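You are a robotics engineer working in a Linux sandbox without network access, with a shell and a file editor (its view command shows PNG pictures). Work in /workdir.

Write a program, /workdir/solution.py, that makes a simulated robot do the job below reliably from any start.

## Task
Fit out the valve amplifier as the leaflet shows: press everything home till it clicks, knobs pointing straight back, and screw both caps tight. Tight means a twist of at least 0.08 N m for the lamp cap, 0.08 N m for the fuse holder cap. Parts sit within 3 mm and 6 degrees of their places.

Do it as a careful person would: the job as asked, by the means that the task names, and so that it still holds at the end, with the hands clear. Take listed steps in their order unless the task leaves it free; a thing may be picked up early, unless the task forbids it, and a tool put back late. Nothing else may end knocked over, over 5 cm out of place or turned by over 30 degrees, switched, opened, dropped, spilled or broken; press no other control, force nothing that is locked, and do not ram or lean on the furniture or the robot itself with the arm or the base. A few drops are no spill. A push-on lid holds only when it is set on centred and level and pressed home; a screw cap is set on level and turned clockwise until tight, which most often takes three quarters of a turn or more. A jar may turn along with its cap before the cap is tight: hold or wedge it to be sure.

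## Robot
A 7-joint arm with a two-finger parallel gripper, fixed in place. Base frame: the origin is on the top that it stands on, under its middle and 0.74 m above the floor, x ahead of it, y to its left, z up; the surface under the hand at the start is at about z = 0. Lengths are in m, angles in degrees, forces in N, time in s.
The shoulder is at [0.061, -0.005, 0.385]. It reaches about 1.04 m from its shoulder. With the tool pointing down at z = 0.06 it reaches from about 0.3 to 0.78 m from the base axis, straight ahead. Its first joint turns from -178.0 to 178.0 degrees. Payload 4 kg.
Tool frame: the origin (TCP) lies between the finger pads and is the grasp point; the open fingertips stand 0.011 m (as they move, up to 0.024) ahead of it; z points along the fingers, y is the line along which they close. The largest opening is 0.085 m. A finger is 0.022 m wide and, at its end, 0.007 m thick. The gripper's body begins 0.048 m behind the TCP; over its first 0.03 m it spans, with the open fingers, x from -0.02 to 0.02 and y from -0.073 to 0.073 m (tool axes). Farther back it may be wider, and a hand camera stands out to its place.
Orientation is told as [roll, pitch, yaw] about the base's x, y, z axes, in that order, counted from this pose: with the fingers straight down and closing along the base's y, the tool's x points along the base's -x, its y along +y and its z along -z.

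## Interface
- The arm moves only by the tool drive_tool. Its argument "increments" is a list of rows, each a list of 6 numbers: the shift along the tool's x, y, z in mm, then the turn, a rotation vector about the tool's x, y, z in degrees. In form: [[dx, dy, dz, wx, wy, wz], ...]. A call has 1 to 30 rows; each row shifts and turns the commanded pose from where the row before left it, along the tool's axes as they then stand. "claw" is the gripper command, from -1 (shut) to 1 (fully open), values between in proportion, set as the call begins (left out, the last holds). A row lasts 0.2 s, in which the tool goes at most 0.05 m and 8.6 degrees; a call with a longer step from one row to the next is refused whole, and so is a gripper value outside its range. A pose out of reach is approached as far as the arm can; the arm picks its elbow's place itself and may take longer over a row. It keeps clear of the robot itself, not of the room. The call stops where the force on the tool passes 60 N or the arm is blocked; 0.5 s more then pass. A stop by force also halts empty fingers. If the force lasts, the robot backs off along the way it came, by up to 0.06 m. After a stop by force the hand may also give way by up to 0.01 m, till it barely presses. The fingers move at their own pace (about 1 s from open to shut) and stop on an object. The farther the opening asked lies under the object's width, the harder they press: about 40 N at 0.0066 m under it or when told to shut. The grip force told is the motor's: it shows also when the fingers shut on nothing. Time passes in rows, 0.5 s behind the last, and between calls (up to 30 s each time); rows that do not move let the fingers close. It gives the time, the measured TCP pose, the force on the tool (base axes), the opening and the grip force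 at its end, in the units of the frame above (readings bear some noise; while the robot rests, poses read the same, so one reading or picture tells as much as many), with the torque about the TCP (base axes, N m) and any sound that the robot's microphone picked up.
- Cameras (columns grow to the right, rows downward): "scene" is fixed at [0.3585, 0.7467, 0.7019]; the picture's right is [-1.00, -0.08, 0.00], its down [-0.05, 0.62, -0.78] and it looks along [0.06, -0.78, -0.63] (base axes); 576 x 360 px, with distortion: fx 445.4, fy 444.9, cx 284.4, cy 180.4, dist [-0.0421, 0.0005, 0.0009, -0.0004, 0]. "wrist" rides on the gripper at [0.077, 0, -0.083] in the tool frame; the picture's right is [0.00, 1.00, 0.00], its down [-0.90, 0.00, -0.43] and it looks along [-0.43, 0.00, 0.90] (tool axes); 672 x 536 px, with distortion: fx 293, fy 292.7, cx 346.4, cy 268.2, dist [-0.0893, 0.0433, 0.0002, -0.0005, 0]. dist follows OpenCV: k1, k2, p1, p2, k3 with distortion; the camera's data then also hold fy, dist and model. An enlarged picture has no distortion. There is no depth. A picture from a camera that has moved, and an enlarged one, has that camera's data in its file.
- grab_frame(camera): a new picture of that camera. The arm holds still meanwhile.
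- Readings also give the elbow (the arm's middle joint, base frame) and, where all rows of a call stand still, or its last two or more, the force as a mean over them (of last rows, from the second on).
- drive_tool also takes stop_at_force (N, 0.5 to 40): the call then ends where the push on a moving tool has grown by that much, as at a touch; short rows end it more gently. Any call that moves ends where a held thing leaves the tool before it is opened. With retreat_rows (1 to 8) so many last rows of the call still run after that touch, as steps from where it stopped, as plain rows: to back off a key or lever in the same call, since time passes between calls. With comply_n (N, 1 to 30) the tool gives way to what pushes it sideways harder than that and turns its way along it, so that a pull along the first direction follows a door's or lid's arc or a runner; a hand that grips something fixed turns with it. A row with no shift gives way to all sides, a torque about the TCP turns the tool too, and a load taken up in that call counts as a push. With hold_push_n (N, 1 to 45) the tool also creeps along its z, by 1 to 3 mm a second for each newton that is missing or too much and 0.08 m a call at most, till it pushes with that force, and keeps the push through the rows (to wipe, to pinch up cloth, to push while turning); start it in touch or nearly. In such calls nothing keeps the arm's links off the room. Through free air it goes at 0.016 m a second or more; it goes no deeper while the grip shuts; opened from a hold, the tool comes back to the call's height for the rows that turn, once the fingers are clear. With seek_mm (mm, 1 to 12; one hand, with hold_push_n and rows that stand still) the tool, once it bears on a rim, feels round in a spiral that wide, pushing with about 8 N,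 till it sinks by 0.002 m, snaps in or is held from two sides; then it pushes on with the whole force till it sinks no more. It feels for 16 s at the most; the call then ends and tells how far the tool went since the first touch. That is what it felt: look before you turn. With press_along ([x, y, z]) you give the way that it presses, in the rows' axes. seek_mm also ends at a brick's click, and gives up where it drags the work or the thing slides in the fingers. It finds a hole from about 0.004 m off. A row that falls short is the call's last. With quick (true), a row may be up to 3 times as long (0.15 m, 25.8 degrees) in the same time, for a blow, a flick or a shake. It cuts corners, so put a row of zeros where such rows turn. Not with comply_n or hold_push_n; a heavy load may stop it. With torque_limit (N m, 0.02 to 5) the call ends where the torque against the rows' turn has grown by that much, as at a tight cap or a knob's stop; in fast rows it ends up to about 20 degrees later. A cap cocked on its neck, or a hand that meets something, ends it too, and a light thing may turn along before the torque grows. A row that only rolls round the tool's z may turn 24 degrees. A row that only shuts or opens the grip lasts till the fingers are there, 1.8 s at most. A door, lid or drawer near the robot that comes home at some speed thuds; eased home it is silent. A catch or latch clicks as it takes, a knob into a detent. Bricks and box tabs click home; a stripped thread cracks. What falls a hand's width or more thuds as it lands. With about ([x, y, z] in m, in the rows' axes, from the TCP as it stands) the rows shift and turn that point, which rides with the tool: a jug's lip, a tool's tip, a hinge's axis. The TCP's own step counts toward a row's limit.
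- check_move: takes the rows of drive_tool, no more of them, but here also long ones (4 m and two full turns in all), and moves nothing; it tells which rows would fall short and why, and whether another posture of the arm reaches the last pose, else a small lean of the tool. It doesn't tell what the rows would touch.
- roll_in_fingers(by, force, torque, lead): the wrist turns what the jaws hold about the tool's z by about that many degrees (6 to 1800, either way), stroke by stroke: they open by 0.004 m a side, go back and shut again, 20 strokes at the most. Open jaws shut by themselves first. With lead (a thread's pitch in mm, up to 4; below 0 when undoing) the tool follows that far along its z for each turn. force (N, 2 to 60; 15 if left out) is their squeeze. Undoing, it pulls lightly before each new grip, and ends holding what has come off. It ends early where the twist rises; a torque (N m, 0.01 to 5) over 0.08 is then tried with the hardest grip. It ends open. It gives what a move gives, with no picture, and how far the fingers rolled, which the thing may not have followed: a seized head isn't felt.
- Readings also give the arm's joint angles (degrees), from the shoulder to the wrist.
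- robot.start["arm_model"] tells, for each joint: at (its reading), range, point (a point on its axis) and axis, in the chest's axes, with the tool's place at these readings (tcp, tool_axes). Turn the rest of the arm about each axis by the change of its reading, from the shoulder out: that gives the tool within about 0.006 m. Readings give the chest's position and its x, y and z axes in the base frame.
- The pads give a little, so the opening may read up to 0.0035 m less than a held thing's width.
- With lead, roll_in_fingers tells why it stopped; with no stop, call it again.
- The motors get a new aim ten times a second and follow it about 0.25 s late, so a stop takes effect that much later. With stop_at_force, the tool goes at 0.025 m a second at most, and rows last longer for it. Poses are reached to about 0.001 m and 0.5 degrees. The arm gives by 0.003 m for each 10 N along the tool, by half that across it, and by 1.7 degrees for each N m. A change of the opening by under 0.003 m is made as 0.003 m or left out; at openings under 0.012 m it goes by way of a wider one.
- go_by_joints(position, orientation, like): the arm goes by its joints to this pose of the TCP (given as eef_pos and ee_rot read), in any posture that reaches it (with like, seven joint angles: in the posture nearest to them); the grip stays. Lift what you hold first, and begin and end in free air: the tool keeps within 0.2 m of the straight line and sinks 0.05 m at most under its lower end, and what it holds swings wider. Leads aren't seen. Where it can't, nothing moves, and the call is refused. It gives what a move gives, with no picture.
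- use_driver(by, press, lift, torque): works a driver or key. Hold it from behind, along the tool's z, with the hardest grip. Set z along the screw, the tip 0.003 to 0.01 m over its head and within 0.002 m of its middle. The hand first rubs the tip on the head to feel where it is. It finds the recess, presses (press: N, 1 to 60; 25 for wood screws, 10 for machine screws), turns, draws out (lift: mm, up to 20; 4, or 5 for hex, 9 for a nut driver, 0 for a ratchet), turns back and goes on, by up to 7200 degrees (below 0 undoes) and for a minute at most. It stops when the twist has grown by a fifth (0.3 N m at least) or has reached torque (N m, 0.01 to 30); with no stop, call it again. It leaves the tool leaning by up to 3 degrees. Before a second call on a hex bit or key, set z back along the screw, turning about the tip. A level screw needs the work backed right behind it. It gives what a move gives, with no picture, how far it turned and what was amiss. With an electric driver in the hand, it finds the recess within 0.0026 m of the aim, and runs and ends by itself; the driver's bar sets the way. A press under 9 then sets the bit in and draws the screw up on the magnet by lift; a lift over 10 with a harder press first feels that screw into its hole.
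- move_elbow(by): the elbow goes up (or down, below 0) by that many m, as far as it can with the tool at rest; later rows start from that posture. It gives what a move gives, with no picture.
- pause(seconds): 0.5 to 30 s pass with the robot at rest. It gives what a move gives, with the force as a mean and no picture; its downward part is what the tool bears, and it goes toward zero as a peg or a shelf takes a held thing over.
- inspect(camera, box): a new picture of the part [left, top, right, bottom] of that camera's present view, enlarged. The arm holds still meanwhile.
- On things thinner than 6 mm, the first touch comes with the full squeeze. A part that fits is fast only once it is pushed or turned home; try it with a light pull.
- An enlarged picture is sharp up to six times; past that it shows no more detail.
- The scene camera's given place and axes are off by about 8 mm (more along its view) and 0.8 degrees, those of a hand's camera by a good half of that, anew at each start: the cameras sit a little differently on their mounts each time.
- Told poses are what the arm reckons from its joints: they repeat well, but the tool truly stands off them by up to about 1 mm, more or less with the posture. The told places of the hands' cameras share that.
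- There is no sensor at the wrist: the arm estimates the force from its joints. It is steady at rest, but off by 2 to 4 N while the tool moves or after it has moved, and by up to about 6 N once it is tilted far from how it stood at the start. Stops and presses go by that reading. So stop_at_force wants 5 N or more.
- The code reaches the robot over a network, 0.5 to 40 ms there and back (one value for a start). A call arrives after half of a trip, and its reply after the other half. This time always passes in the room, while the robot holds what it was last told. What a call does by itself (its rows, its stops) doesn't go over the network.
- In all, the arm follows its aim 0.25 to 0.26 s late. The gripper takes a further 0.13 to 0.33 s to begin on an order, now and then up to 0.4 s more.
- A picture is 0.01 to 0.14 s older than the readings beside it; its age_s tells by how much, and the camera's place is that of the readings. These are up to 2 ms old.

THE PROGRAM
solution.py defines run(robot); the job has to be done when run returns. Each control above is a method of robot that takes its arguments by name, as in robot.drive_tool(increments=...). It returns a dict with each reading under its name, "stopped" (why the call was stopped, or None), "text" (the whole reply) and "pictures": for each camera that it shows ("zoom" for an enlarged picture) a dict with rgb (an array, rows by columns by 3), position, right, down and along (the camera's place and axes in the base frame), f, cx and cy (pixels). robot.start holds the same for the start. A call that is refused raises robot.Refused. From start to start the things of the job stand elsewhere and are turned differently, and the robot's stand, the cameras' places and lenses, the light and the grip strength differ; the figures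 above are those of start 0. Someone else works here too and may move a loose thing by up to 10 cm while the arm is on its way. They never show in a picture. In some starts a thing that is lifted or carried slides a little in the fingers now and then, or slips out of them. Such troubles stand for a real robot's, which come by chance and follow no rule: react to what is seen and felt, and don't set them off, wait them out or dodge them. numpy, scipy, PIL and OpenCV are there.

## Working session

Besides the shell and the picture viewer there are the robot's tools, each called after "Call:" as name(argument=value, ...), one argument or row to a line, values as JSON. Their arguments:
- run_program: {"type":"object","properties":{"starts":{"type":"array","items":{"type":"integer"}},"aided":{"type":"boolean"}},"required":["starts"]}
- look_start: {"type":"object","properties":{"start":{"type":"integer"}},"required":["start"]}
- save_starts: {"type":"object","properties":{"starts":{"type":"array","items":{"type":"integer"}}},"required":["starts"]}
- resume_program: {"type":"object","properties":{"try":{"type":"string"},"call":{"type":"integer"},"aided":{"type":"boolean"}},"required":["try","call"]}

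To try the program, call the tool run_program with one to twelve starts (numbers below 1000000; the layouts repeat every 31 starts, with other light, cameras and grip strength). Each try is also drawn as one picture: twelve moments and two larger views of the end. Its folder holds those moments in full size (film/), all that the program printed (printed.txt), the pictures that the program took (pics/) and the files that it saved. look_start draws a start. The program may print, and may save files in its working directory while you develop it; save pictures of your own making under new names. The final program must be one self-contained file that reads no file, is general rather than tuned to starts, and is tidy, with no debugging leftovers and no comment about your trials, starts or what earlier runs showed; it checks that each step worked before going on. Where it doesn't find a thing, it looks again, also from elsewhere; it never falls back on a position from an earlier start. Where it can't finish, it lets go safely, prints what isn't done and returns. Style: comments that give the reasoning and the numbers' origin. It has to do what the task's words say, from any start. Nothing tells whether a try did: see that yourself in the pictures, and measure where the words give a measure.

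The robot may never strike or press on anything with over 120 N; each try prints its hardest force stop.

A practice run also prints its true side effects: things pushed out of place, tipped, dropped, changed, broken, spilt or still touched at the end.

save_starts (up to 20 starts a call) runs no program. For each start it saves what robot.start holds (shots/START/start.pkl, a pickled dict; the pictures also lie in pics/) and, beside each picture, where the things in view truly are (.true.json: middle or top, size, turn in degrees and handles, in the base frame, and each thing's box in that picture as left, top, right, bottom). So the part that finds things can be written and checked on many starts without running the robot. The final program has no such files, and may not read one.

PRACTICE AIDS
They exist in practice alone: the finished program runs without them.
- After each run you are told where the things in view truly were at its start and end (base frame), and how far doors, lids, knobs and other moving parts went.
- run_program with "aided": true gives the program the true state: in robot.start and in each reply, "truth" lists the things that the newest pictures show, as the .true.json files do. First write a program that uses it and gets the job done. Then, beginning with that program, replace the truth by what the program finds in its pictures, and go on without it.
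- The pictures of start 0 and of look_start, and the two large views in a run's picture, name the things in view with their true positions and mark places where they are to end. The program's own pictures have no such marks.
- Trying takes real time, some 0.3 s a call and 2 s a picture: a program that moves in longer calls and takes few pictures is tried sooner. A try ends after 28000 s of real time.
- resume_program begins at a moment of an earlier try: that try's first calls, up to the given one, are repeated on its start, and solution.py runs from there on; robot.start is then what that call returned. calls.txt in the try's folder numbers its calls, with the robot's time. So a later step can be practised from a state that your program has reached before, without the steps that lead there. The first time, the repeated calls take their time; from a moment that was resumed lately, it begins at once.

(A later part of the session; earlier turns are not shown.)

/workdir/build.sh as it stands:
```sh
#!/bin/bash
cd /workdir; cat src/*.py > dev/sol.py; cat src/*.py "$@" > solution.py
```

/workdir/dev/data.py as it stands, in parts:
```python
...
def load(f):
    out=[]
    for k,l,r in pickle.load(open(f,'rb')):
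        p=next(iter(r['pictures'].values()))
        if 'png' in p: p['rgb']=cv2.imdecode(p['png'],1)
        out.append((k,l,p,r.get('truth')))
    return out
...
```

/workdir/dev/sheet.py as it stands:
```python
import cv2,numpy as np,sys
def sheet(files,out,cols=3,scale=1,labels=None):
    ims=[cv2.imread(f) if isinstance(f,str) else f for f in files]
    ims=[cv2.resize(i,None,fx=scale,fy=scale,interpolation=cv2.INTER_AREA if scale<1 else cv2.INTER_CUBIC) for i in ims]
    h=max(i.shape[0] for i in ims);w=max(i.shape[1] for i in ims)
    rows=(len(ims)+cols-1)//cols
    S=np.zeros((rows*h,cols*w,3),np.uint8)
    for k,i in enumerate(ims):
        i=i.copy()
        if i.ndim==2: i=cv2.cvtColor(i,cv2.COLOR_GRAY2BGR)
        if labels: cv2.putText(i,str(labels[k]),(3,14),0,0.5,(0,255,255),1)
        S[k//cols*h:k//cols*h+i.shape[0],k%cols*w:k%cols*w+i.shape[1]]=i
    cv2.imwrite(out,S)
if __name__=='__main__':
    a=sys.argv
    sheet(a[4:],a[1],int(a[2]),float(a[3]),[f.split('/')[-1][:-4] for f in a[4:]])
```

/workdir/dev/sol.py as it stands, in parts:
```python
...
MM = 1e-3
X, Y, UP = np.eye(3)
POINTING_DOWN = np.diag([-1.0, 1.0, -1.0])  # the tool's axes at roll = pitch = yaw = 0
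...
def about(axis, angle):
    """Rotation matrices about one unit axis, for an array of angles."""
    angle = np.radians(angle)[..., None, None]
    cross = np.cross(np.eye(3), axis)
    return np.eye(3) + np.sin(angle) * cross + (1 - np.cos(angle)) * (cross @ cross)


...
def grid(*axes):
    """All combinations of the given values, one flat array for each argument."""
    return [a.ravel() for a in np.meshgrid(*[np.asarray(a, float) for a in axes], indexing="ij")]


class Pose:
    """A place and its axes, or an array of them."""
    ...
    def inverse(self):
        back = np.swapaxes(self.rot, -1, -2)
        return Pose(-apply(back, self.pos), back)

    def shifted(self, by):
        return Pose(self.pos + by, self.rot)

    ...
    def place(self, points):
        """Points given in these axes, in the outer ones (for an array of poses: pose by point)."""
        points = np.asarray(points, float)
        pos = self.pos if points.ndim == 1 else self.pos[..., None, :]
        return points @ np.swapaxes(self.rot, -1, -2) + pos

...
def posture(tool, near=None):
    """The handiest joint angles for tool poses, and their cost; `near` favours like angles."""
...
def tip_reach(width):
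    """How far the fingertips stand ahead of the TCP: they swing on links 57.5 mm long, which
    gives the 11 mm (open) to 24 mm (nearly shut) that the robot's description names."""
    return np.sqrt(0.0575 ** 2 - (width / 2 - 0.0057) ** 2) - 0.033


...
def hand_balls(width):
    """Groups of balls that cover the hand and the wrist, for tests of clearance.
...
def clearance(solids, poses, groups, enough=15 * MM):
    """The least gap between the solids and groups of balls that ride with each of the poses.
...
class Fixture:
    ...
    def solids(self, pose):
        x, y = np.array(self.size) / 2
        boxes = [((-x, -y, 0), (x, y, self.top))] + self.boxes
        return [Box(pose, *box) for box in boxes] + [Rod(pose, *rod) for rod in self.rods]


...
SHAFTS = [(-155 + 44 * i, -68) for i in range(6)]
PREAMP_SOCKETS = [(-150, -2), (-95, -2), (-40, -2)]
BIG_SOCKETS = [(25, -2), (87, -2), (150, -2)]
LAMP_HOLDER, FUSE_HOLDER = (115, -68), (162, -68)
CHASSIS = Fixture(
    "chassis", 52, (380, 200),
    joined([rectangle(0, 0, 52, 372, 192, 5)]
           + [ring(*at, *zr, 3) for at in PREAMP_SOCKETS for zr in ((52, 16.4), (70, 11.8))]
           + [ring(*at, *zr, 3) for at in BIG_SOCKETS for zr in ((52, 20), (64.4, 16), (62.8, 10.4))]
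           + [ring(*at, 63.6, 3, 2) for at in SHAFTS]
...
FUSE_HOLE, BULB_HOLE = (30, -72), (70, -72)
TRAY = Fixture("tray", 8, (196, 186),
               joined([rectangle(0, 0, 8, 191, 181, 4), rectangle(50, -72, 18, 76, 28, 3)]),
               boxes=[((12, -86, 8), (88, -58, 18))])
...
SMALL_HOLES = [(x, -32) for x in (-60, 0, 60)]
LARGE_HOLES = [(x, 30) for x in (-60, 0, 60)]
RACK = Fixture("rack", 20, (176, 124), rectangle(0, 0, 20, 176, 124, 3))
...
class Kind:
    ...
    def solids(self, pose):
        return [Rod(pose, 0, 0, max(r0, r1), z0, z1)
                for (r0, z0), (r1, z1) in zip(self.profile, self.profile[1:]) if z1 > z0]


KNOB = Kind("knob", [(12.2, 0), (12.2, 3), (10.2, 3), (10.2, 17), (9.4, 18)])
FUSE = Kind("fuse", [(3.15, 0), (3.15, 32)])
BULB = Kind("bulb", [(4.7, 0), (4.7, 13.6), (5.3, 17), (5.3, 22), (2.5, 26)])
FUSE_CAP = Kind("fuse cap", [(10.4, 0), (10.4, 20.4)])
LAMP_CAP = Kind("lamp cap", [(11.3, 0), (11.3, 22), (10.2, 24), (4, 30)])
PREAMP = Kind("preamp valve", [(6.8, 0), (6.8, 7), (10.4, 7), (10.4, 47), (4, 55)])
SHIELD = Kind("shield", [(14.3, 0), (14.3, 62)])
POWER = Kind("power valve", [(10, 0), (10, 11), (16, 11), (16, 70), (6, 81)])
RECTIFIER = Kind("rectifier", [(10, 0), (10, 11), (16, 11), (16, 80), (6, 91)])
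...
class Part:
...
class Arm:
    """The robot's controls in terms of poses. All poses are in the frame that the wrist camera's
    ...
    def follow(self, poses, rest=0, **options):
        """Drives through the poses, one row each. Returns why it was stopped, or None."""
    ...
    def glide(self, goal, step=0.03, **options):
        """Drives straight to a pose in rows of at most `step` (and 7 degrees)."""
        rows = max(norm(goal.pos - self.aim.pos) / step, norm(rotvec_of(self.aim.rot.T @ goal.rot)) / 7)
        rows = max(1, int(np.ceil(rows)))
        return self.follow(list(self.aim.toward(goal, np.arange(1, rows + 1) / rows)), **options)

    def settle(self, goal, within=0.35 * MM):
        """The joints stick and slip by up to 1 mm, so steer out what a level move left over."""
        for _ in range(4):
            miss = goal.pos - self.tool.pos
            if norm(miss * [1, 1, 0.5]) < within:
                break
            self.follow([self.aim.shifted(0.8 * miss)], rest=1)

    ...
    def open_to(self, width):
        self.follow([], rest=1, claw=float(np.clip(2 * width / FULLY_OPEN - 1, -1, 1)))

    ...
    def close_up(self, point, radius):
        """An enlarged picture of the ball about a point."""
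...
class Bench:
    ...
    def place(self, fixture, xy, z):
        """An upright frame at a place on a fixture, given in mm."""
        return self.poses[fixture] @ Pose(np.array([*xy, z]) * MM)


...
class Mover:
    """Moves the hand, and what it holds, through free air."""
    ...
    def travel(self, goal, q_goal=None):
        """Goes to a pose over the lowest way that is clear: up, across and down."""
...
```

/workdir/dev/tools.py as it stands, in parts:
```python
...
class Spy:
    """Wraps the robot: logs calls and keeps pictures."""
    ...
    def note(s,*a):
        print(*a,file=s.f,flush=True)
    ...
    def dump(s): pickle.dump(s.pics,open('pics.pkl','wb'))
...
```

```bash
cd /workdir; cut -c1-260 runs/008_start29/log.txt | head -60; python3 dev/sheet.py view/a.png 4 0.7 $(ls runs/008_start17/pics/*.png | tail -12)
```

```text
1 drive_tool {'increments': 16} t 3.9 [0.3782, 0.0349, 0.5222] [-4.5, 11.0, -105.8] F [-0.7, 1.4, -0.5] T [-0.09, -0.11, 0.04] w 0.0853 0.1 q [21, 1, 27, 85, -12, 96, 80] 
2 go_by_joints {} t 5.8 [0.3782, 0.0348, 0.5221] [-4.4, 11.1, -105.8] F [0.3, -0.5, 0.0] T [0.12, 0.03, 0.01] w 0.0853 0.1 q [20, 1, 27, 85, -12, 96, 80] 
3 pause {'seconds': 0.5} t 6.8 [0.3782, 0.0348, 0.5222] [-4.4, 11.1, -105.8] F [0.3, -0.4, 0.1] T [0.12, 0.04, 0.01] w 0.0853 0.1 q [20, 1, 27, 85, -12, 96, 80] mean force: [0.31, -0.44, 0.04]
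4 grab_frame pic 0 chassis
5 drive_tool {'increments': 15} t 12.6 [0.2259, 0.3641, 0.2249] [28.4, -7.6, 172.0] F [0.1, -0.8, -0.2] T [0.19, 0.17, 0.09] w 0.0853 0.0 q [81, 47, 27, 82, -14, 85, -58] 
6 go_by_joints {} t 15.1 [0.2251, 0.3643, 0.2252] [28.7, -7.9, 171.7] F [0.8, -1.3, 0.6] T [0.39, 0.17, 0.02] w 0.0853 0.0 q [69, 45, 5, 81, -2, 83, -70] 
7 pause {'seconds': 0.5} t 16.1 [0.2252, 0.3643, 0.2253] [28.7, -7.9, 171.7] F [0.9, -1.3, 0.6] T [0.38, 0.17, 0.02] w 0.0853 0.1 q [69, 45, 5, 81, -2, 83, -70] mean force: [0.84, -1.32, 0.62]
8 grab_frame pic 1 chassis
9 drive_tool {'increments': 10} t 18.6 [0.2294, 0.2388, 0.2477] [-2.1, -8.5, 126.2] F [0.0, -0.1, -0.7] T [0.19, 0.11, 0.03] w 0.0853 0.1 q [58, 10, 14, 132, -18, 37, -84] 
10 pause {'seconds': 0.5} t 19.7 [0.2295, 0.2385, 0.2476] [-1.9, -8.4, 126.4] F [0.6, -0.5, 0.3] T [0.1, 0.2, 0.08] w 0.0853 0.1 q [58, 10, 14, 131, -18, 37, -84] mean force: [0.64, -0.48, 0.31]
11 grab_frame pic 2 chassis
12 drive_tool {'increments': 11} t 22.5 [0.2264, 0.0654, 0.2302] [-26.8, -12.2, 179.2] F [-1.6, -1.1, 0.1] T [0.17, -0.2, -0.1] w 0.0853 0.0 q [-46, 19, -34, 141, -20, 42, 26] 
13 go_by_joints {} t 24.7 [0.2265, 0.0647, 0.2304] [-26.8, -12.8, 179.5] F [-0.2, -0.6, 1.4] T [0.12, -0.17, 0.0] w 0.0853 0.1 q [-20, 16, -1, 141, -30, 48, 40] 
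14 pause {'seconds': 0.5} t 25.7 [0.2265, 0.0647, 0.2304] [-26.8, -12.8, 179.4] F [-0.2, -0.6, 1.4] T [0.12, -0.15, 0.0] w 0.0853 0.1 q [-20, 16, -1, 141, -30, 47, 40] mean force: [-0.21, -0.6, 1.36]
15 grab_frame pic 3 chassis
16 drive_tool {'increments': 15} t 30.0 [0.1484, 0.1827, 0.2149] [21.0, 8.3, -132.1] F [-1.2, -1.1, 0.6] T [0.13, -0.15, 0.18] w 0.0853 0.0 q [80, 16, -18, 142, 39, 41, -85] 
17 pause {'seconds': 0.5} t 31.0 [0.1483, 0.1828, 0.215] [21.0, 8.3, -132.0] F [-1.2, -1.1, 0.6] T [0.12, -0.16, 0.19] w 0.0853 0.0 q [81, 16, -18, 142, 39, 41, -85] mean force: [-1.17, -1.08, 0.66]
18 grab_frame pic 4 chassis
19 drive_tool {'increments': 12} t 34.8 [0.2438, 0.3006, 0.2323] [0.8, -18.3, -66.7] F [0.4, -0.6, -0.9] T [0.19, 0.03, 0.1] w 0.0853 0.1 q [47, 33, -33, 108, 32, 64, 16] 
20 go_by_joints {} t 36.6 [0.2426, 0.3006, 0.2325] [0.8, -18.6, -66.7] F [-1.0, -0.8, 1.2] T [0.31, -0.07, 0.2] w 0.0853 0.0 q [65, 29, -7, 108, 19, 58, 30] 
21 pause {'seconds': 0.5} t 37.6 [0.2426, 0.3005, 0.2324] [0.8, -18.6, -66.8] F [-1.0, -0.8, 1.1] T [0.32, -0.08, 0.21] w 0.0853 0.1 q [65, 29, -7, 108, 19, 58, 30] mean force: [-1.04, -0.78, 1.19]
22 grab_frame pic 5 chassis
23 drive_tool {'increments': 12} t 40.7 [0.2985, 0.0096, 0.1908] [-8.3, 25.1, -85.2] F [-0.9, 0.0, 0.4] T [0.11, -0.17, -0.02] w 0.0853 0.1 q [-34, 29, -16, 129, -17, 42, 130] 
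24 pause {'seconds': 0.5} t 41.7 [0.2985, 0.0099, 0.1908] [-8.4, 25.0, -85.2] F [-1.0, 0.1, 0.4] T [0.11, -0.16, -0.02] w 0.0853 0.0 q [-34, 29, -16, 129, -17, 42, 130] mean force: [-1.06, 0.08, 0.36]
25 grab_frame pic 6 chassis
26 drive_tool {'increments': 16} t 46.7 [0.3314, 0.4323, 0.2217] [14.8, 18.9, -26.0] F [-1.6, -1.7, 0.6] T [0.29, -0.28, -0.17] w 0.0853 0.0 q [26, 38, -28, 101, -9, 35, 111] 
27 pause {'seconds': 0.5} t 47.7 [0.3313, 0.432, 0.2212] [14.7, 18.9, -26.0] F [-1.5, -1.8, 0.3] T [0.29, -0.24, -0.12] w 0.0853 0.1 q [26, 38, -28, 101, -9, 35, 111] mean force: [-1.42, -1.8, 0.34]
28 grab_frame pic 7 rack
29 inspect pic 8 rack
30 drive_tool {'increments': 9} t 50.1 [0.3484, 0.4919, 0.2209] [-17.3, 21.8, -81.6] F [-0.6, -0.7, 1.2] T [0.23, -0.04, 0.04] w 0.0853 0.2 q [37, 47, -15, 79, -20, 57, 66] 
31 pause {'seconds': 0.5} t 51.1 [0.3486, 0.4922, 0.2201] [-17.3, 21.8, -81.5] F [-1.0, -0.2, 0.6] T [0.1, -0.03, -0.03] w 0.0853 0.1 q [37, 47, -15, 79, -20, 57, 66] mean force: [-0.99, -0.22, 0.56]
32 grab_frame pic 9 rack
33 inspect pic 10 rack
34 drive_tool {'increments': 7} t 53.3 [0.2699, 0.5389, 0.2328] [-1.3, 5.3, -45.2] F [0.1, -0.7, -2.0] T [0.24, 0.01, 0.1] w 0.0853 0.0 q [61, 45, -9, 73, 1, 62, 67] 
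35 pause {'seconds': 0.5} t 54.3 [0.2701, 0.5388, 0.2327] [-1.4, 5.4, -45.3] F [0.0, -0.7, -2.0] T [0.25, 0.01, 0.09] w 0.0853 0.0 q [61, 45, -9, 73, 1, 62, 67] mean force: [0.1, -0.67, -2.01]
36 grab_frame pic 11 rack
37 inspect pic 12 rack
38 drive_tool {'increments': 30} t 62.0 [0.2697, -0.1689, 0.3252] [-14.0, -3.2, -170.5] F [-0.4, 0.8, 0.7] T [-0.02, 0.03, 0.14] w 0.0853 0.1 q [-18, 11, 32, 114, -11, 71, 64] 
39 drive_tool {'increments': 2} t 62.9 [0.2293, -0.1769, 0.3227] [-14.8, -3.8, -179.7] F [0.5, 0.2, 0.2] T [0.02, 0.05, 0.24] w 0.0853 0.0 q [-22, 9, 36, 118, -10, 70, 63] 
40 go_by_joints {} t 65.8 [0.2282, -0.1768, 0.3223] [-15.3, -4.0, -179.8] F [-1.2, 1.1, 0.2] T [-0.05, -0.24, 0.08] w 0.0853 0.1 q [-47, 8, 8, 117, -7, 70, 58] 
41 drive_tool {'increments': 3} t 66.9 [0.2284, -0.1765, 0.2473] [-15.2, -4.0, -179.7] F [0.5, 1.5, 1.4] T [-0.15, 0.03, 0.13] w 0.0853 0.1 q [-48, 16, 7, 124, -9, 55, 61] 
42 pause {'seconds': 0.5} t 67.9 [0.2283, -0.1766, 0.2478] [-15.0, -3.9, -179.7] F [0.1, 1.5, 0.9] T [-0.15, -0.01, 0.13] w 0.0853 0.0 q [-48, 16, 7, 124, -9, 54, 61] mean force: [0.09, 1.5, 0.84]
43 grab_frame pic 13 tray
44 inspect pic 14 tray
45 drive_tool {'increments': 6} t 69.8 [0.2925, -0.1328, 0.2452] [-5.4, -3.5, -150.2] F [0.1, 0.7, -0.1] T [-0.07, 0.03, 0.13] w 0.0853 0.0 q [-31, 14, -2, 126, 1, 46, 58] 
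46 pause {'seconds': 0.5} t 70.8 [0.2923, -0.1329, 0.2452] [-5.5, -3.4, -150.4] F [0.0, 0.6, -0.2] T [-0.05, 0.02, 0.13] w 0.0853 0.0 q [-32, 14, -2, 126, 1, 46, 58] mean force: [0.07, 0.58, -0.15]
47 grab_frame pic 15 tray
48 inspect pic 16 tray
49 drive_tool {'increments': 16} t 74.8 [0.2899, -0.1158, 0.2617] [-1.5, -14.6, -44.8] F [-0.6, -1.1, 0.6] T [0.25, -0.07, 0.14] w 0.0853 0.0 q [-32, -1, -15, 142, 17, 28, 138] 
50 pause {'seconds': 0.5} t 75.8 [0.2901, -0.1159, 0.2617] [-1.5, -14.6, -44.9] F [-0.6, -1.1, 0.5] T [0.27, -0.08, 0.14] w 0.0853 0.1 q [-32, -1, -15, 142, 17, 28, 138] mean force: [-0.58, -1.11, 0.55]
51 grab_frame pic 17 tray
52 inspect pic 18 tray
```

View /workdir/view/a.png

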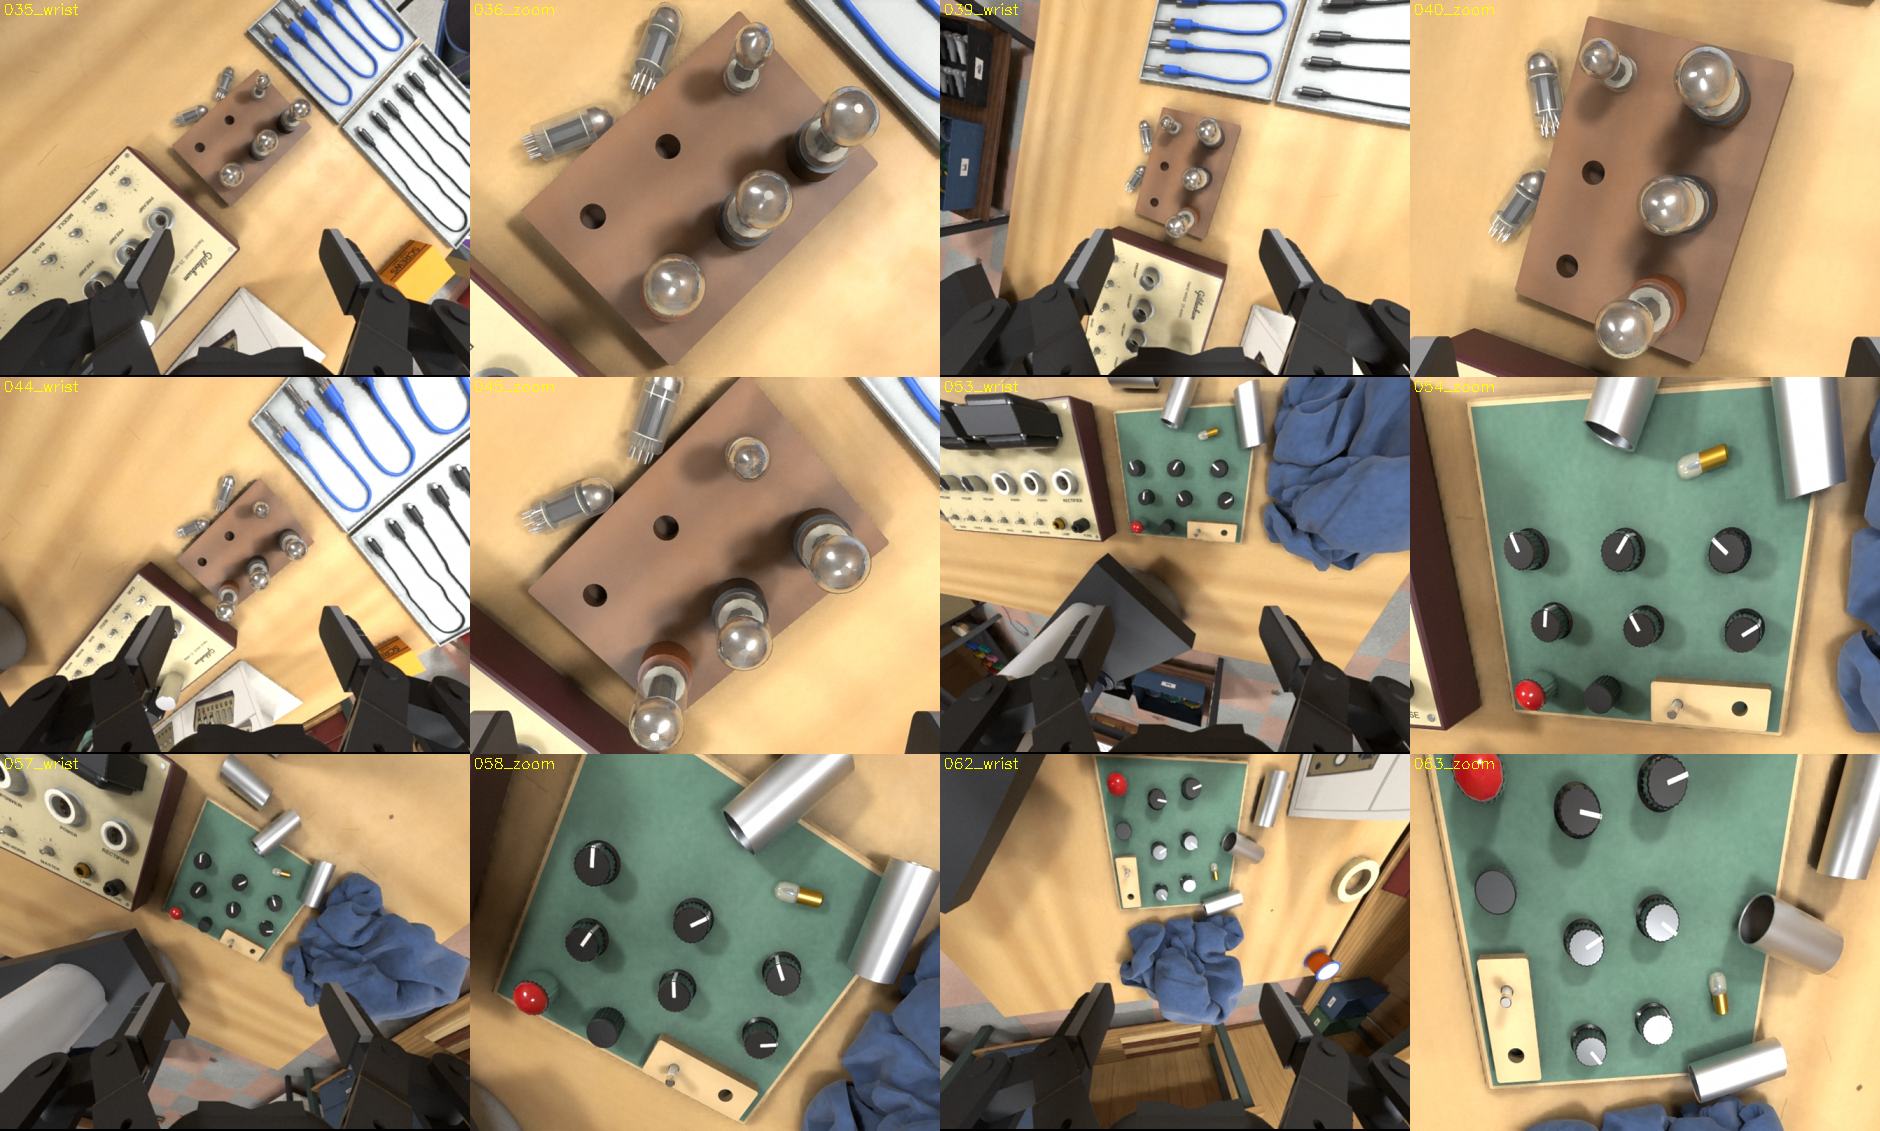

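```bash
cd /workdir && cat > dev/exp.py <<'EOF'
def restore(robot,path):
    robot=Spy(robot); st=pickle.load(open(path,'rb'))
    arm=Arm.__new__(Arm); arm.robot=robot; arm.reading=robot.start; arm.offset=st['offset']; arm.mount_error=Pose(*st['err']); arm.lens=st['lens']; arm.clicks=0; arm.aim=arm.tool
    bench=Bench()
    for f in (CHASSIS,TRAY,RACK):
        p=Pose(*st['poses'][f.name]); bench.poses[f]=Pose(np.r_[p.pos[:2],0],p.rot)
    return robot,arm,bench,Mover(arm,bench)
def homes(bench):
    P={}
    for i,(xy,yaw) in enumerate(zip([(-68,18),(-6,18),(56,18),(-56,-25),(6,-25),(68,-25)],[20,-35,50,-10,30,-55])):
        P['k%d'%i]=Part(KNOB,bench.place(TRAY,xy,8)@Pose(rot=about(UP,90.+yaw)))
    P['fuse']=Part(FUSE,bench.place(TRAY,FUSE_HOLE,8)); P['bulb']=Part(BULB,bench.place(TRAY,BULB_HOLE,8))
    P['lcap']=Part(LAMP_CAP,bench.place(TRAY,(-70,-70),8)); P['fcap']=Part(FUSE_CAP,bench.place(TRAY,(-22,-70),8))
    P['shield']=Part(SHIELD,bench.place(TRAY,(65,68),8))
    for i,xy in enumerate(SMALL_HOLES): P['p%d'%i]=Part(PREAMP,bench.place(RACK,xy,13))
    for i,xy in enumerate(LARGE_HOLES): P['b%d'%i]=Part([POWER,POWER,RECTIFIER][i],bench.place(RACK,xy,9))
    bench.parts=list(P.values()); return P
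def simple_plan(mover,part,goal,h,dia,keyed=False,alphas=(0,8,-8,15,-15,22,-22,30,-30)):
    bench=mover.bench; w=dia*MM
    al,s1,s2=grid(alphas,np.arange(0,360,15),[0] if keyed else np.arange(0,360,15))
    if keyed: s2=s1
    def tool(P,al,s): return P@Pose([0,0,h*MM],about(UP,s)@POINTING_DOWN@about(Y,al))@Pose([0,0,-tip_reach(w)])
    A,B=tool(part.pose,al,s1),tool(goal,al,s2)
    sol=bench.solids(part); balls=hand_balls(round(w+0.012,3))
    def ev(P,s):
        u,inv=np.unique(np.c_[al,s],axis=0,return_inverse=True); T=tool(P,u[:,0],u[:,1])
        g=clearance(sol,T,balls); return (posture(T)[1]+np.where(g<1*MM,np.inf,0)+np.maximum(0,5-g/MM)*.3)[inv.ravel()]
    c=ev(part.pose,s1)+ev(goal,s2)+np.abs(al)/8
    i=c.argmin(); print('plan',part.kind.name,'alpha',al[i],s1[i],s2[i],'cost',c[i].round(2)); assert np.isfinite(c[i])
    return A[i],B[i]
def pick(mover,part,A,dia,lift=0.04):
    arm=mover.arm; arm.open_to((dia+14)*MM)
    mover.travel(A.shifted(UP*0.06)); arm.glide(A.shifted(UP*0.025)); arm.settle(A.shifted(UP*0.025)); arm.glide(arm.aim.shifted(-UP*0.025),step=0.01); arm.settle(A)
    arm.open_to(0); mover.bench.parts.remove(part); mover.load=Part(part.kind,arm.tool.inverse()@part.pose)
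    arm.glide(arm.aim.shifted(UP*lift),step=0.01)
def foot(mover,goal,tag):
    p=mover.arm.tool@mover.load.pose; d=(p.pos-goal.pos)*1e3
    s='%s foot dx %.1f dy %.1f z %.1f F %s w %.1f'%(tag,d[0],d[1],p.pos[2]*1e3,mover.arm.reading['ft_force'],mover.arm.width*1e3); print(s); mover.arm.robot.note(s)
def held_pic(mover):
    p=mover.arm.tool@mover.load.pose; mover.arm.close_up(p.place([0,0,0.01]),0.035)
def release(mover,dia,part):
    arm=mover.arm; part.pose=arm.tool@mover.load.pose; arm.open_to((dia+12)*MM); mover.load=None; mover.bench.parts.append(part)
    arm.aim=arm.tool; arm.glide(arm.tool.shifted(UP*0.06),step=0.015)
EOF
cat > dev/e2.py <<'EOF'
def run(robot):
    robot,arm,bench,mover=restore(robot,'/workdir/runs/008_start29/state.pkl'); P=homes(bench)
    back=Pose(rot=about(UP,90.))
    try:
      for name,xy,mouth,h,dia,keyed in (('k0',SHAFTS[0],65,5.5,20.4,1),('fuse',FUSE_HOLDER,76,22,6.3,0),('bulb',LAMP_HOLDER,66,16,10.6,0),('p2',PREAMP_SOCKETS[2],70,30,20.8,0),('shield',PREAMP_SOCKETS[2],108,40,28.6,0),('b1',BIG_SOCKETS[0],64.5,45,32,0)):
        part=P[name]; goal=bench.place(CHASSIS,xy,mouth)@back; robot.tag=name
        A,B=simple_plan(mover,part,goal.shifted(-UP*0.008),h,dia,keyed); 
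        pick(mover,part,A,dia)
        if not keyed: mover.load.pose=Pose(mover.load.pose.pos,(B.inverse()@goal).rot)
        T=goal.shifted(UP*0.004)@mover.load.pose.inverse()
        mover.travel(T.shifted(UP*0.02)); arm.glide(T,step=0.01); arm.settle(T); foot(mover,goal,'hover'); held_pic(mover)
        arm.glide(arm.aim.shifted(-UP*(mouth-48)*MM),step=0.004,stop_at_force=6); foot(mover,goal,'touch')
        along=(arm.tool.rot.T@-UP).tolist()
        for f in (8,15,25,35,45):
            c=arm.clicks; arm.follow([],rest=8,hold_push_n=f,press_along=along); foot(mover,goal,'push %d'%f)
            if arm.clicks>c: print('click'); break
        held_pic(mover)
        release(mover,dia,part); arm.close_up(part.middle,0.05)
    finally:
        robot.dump()
EOF
cat dev/tools.py dev/exp.py dev/e2.py > /tmp/x.py; ./build.sh /tmp/x.py
```

```text
(no output)
```

Call:
resume_program(
  try="008_start29",
  call=52,
  aided=true,
)

```text
start 29: the program ran to its end; ended at 317 s after 175 calls; force stops 2, the hardest at 60 N; side effects: none; picture: runs/009_start29/film.png
truly, at the start (base frame, m): amplifier chassis middle [0.28, 0.21, 0.057], turned -90.0 degrees; preamp valve middle [0.238, 0.582, 0.041], turned -90.0 degrees; valve shield middle [0.51, -0.083, 0.014], turned -8.0 degrees; preamp valve middle [0.238, 0.522, 0.041], turned -90.0 degrees; preamp valve middle [0.238, 0.462, 0.041], turned -90.0 degrees; valve shield middle [0.348, -0.18, 0.039], turned -90.0 degrees; power valve middle [0.3, 0.582, 0.05], turned -90.0 degrees; power valve middle [0.3, 0.522, 0.05], turned -90.0 degrees; rectifier valve middle [0.3, 0.462, 0.055], turned -90.0 degrees; amplifier knob middle [0.298, -0.047, 0.017], turned -70.0 degrees; amplifier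 knob middle [0.298, -0.109, 0.017], turned -125.0 degrees; amplifier knob middle [0.298, -0.171, 0.017], turned -40.0 degrees; amplifier knob middle [0.255, -0.059, 0.017], turned -100.0 degrees; amplifier knob middle [0.255, -0.121, 0.017], turned -60.0 degrees; amplifier knob middle [0.255, -0.183, 0.017], turned -145.0 degrees; lamp cap middle [0.21, -0.045, 0.023], turned -90.0 degrees
truly, at the end (base frame, m): amplifier chassis middle [0.28, 0.21, 0.057], turned -90.0 degrees; mains fuse middle [0.212, 0.048, 0.068], turned -30.0 degrees; preamp valve middle [0.238, 0.582, 0.041], turned -90.0 degrees; valve shield middle [0.527, -0.085, 0.014], turned 172.0 degrees; preamp valve middle [0.238, 0.522, 0.041], turned -90.0 degrees; valve shield middle [0.384, -0.003, 0.014], turned 88.0 degrees; preamp valve middle [0.278, 0.25, 0.081], turned -45.0 degrees; valve shield middle [0.494, -0.042, 0.014], turned 177.0 degrees; power valve middle [0.3, 0.582, 0.05], turned -90.0 degrees; power valve middle [0.278, 0.185, 0.094], turned 0.0 degrees; rectifier valve middle [0.3, 0.462, 0.055], turned -90.0 degrees; amplifier knob middle [0.212, 0.365, 0.064], turned -94.0 degrees; amplifier knob middle [0.298, -0.109, 0.017], turned -125.0 degrees; amplifier knob middle [0.298, -0.171, 0.017], turned -40.0 degrees; amplifier knob middle [0.255, -0.059, 0.017], turned -100.0 degrees; amplifier knob middle [0.255, -0.121, 0.017], turned -60.0 degrees
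dy 0.2 z 54.9 F [-3.3, -5.6, 24.7] w 20.8
push 35 foot dx -0.3 dy 0.1 z 47.9 F [-0.9, -0.4, 1.2] w 20.8
push 45 foot dx -0.3 dy 0.1 z 47.9 F [-0.7, 0.1, 2.1] w 20.4
plan fuse alpha -22.0 225.0 195.0 cost 2.75
hover foot dx -0.1 dy 0.3 z 80.1 F [-0.8, -0.4, 1.0] w 6.1
touch foot dx 0.5 dy 0.1 z 55.1 F [-0.3, 0.6, 0.9] w 6.1
push 8 foot dx 0.8 dy 0.0 z 54.9 F [0.9, 1.5, 6.8] w 6.1
push 15 foot dx 0.8 dy 0.0 z 54.8 F [1.1, 1.6, 12.8] w 6.1
push 25 foot dx 0.8 dy 0.1 z 54.8 F [1.6, 2.0, 24.8] w 6.1
push 35 foot dx 0.8 dy 0.1 z 54.7 F [2.1, 2.2, 33.9] w 6.1
push 45 foot dx 0.8 dy 0.2 z 54.6 F [2.6, 2.6, 45.6] w 6.1
plan bulb alpha -15.0 225.0 210.0 cost 2.35
hover foot dx -0.4 dy -0.4 z 69.8 F [-1.4, 0.2, 0.7] w 10.1
touch foot dx 0.2 dy -0.1 z 53.4 F [-0.7, -0.1, 2.3] w 10.1
push 8 foot dx -0.1 dy -0.2 z 53.3 F [-0.2, 0.3, 7.6] w 10.1
push 15 foot dx 0.0 dy -0.2 z 53.2 F [-0.8, 0.5, 13.7] w 10.1
push 25 foot dx 0.1 dy -0.3 z 53.1 F [-1.5, 1.3, 25.3] w 10.1
push 35 foot dx -0.0 dy 0.1 z 50.8 F [0.1, 2.3, 30.7] w 10.1
push 45 foot dx -0.0 dy 0.1 z 50.5 F [0.1, 2.3, 43.5] w 10.1
plan preamp valve alpha 0.0 45.0 0.0 cost 0.0
hover foot dx 0.1 dy -0.4 z 74.1 F [0.5, -0.6, 0.5] w 20.4
touch foot dx 0.1 dy 0.2 z 59.0 F [-0.8, 0.8, 2.3] w 20.4
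push 8 foot dx 0.3 dy 0.5 z 58.5 F [-1.2, -0.4, 7.9] w 20.4
push 15 foot dx 0.5 dy 0.0 z 56.1 F [-2.4, -0.7, 13.7] w 20.4
push 25 foot dx 0.3 dy -0.1 z 52.8 F [-3.4, -2.7, 25.0] w 20.4
push 35 foot dx 0.4 dy 0.0 z 52.7 F [-4.2, -4.0, 32.9] w 20.4
push 45 foot dx 1.0 dy 0.0 z 47.0 F [-6.9, -5.4, 42.5] w 20.4
plan shield alpha 0.0 0.0 0.0 cost 0.0
hover foot dx 0.9 dy 0.1 z 111.3 F [-0.4, 0.1, 1.7] w 0.0
touch foot dx 0.5 dy 0.6 z 67.4 F [-1.3, 0.3, 0.9] w 0.0
push 8 foot dx 0.5 dy 0.6 z 67.2 F [-2.1, -0.8, 7.9] w 0.0
push 15 foot dx 0.5 dy 0.6 z 67.1 F [-2.9, -1.8, 13.6] w 0.0
push 25 foot dx 0.6 dy 0.6 z 67.0 F [-4.1, -3.2, 23.8] w 0.0
push 35 foot dx 0.6 dy 0.7 z 66.9 F [-5.4, -4.7, 34.3] w 0.0
push 45 foot dx 0.7 dy 0.8 z 66.9 F [-6.9, -6.3, 46.9] w 0.0
plan power valve alpha 0.0 0.0 0.0 cost 0.0
hover foot dx -0.9 dy 0.4 z 68.9 F [-0.8, 0.6, -0.8] w 28.3
touch foot dx -0.6 dy -0.2 z 61.9 F [-0.4, -0.8, 0.9] w 28.3
push 8 foot dx -0.4 dy -0.8 z 59.6 F [-0.5, -2.2, 4.5] w 28.3
push 15 foot dx -0.3 dy -0.8 z 58.2 F [-1.0, -4.5, 14.3] w 28.3
push 25 foot dx -0.3 dy -0.9 z 53.4 F [-1.1, -5.5, 24.1] w 28.3
push 35 foot dx -0.2 dy -1.0 z 53.3 F [-2.1, -6.7, 34.8] w 28.3
push 45 foot dx 0.0 dy -1.3 z 53.0 F [-3.5, -6.9, 42.5] w 28.3
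```

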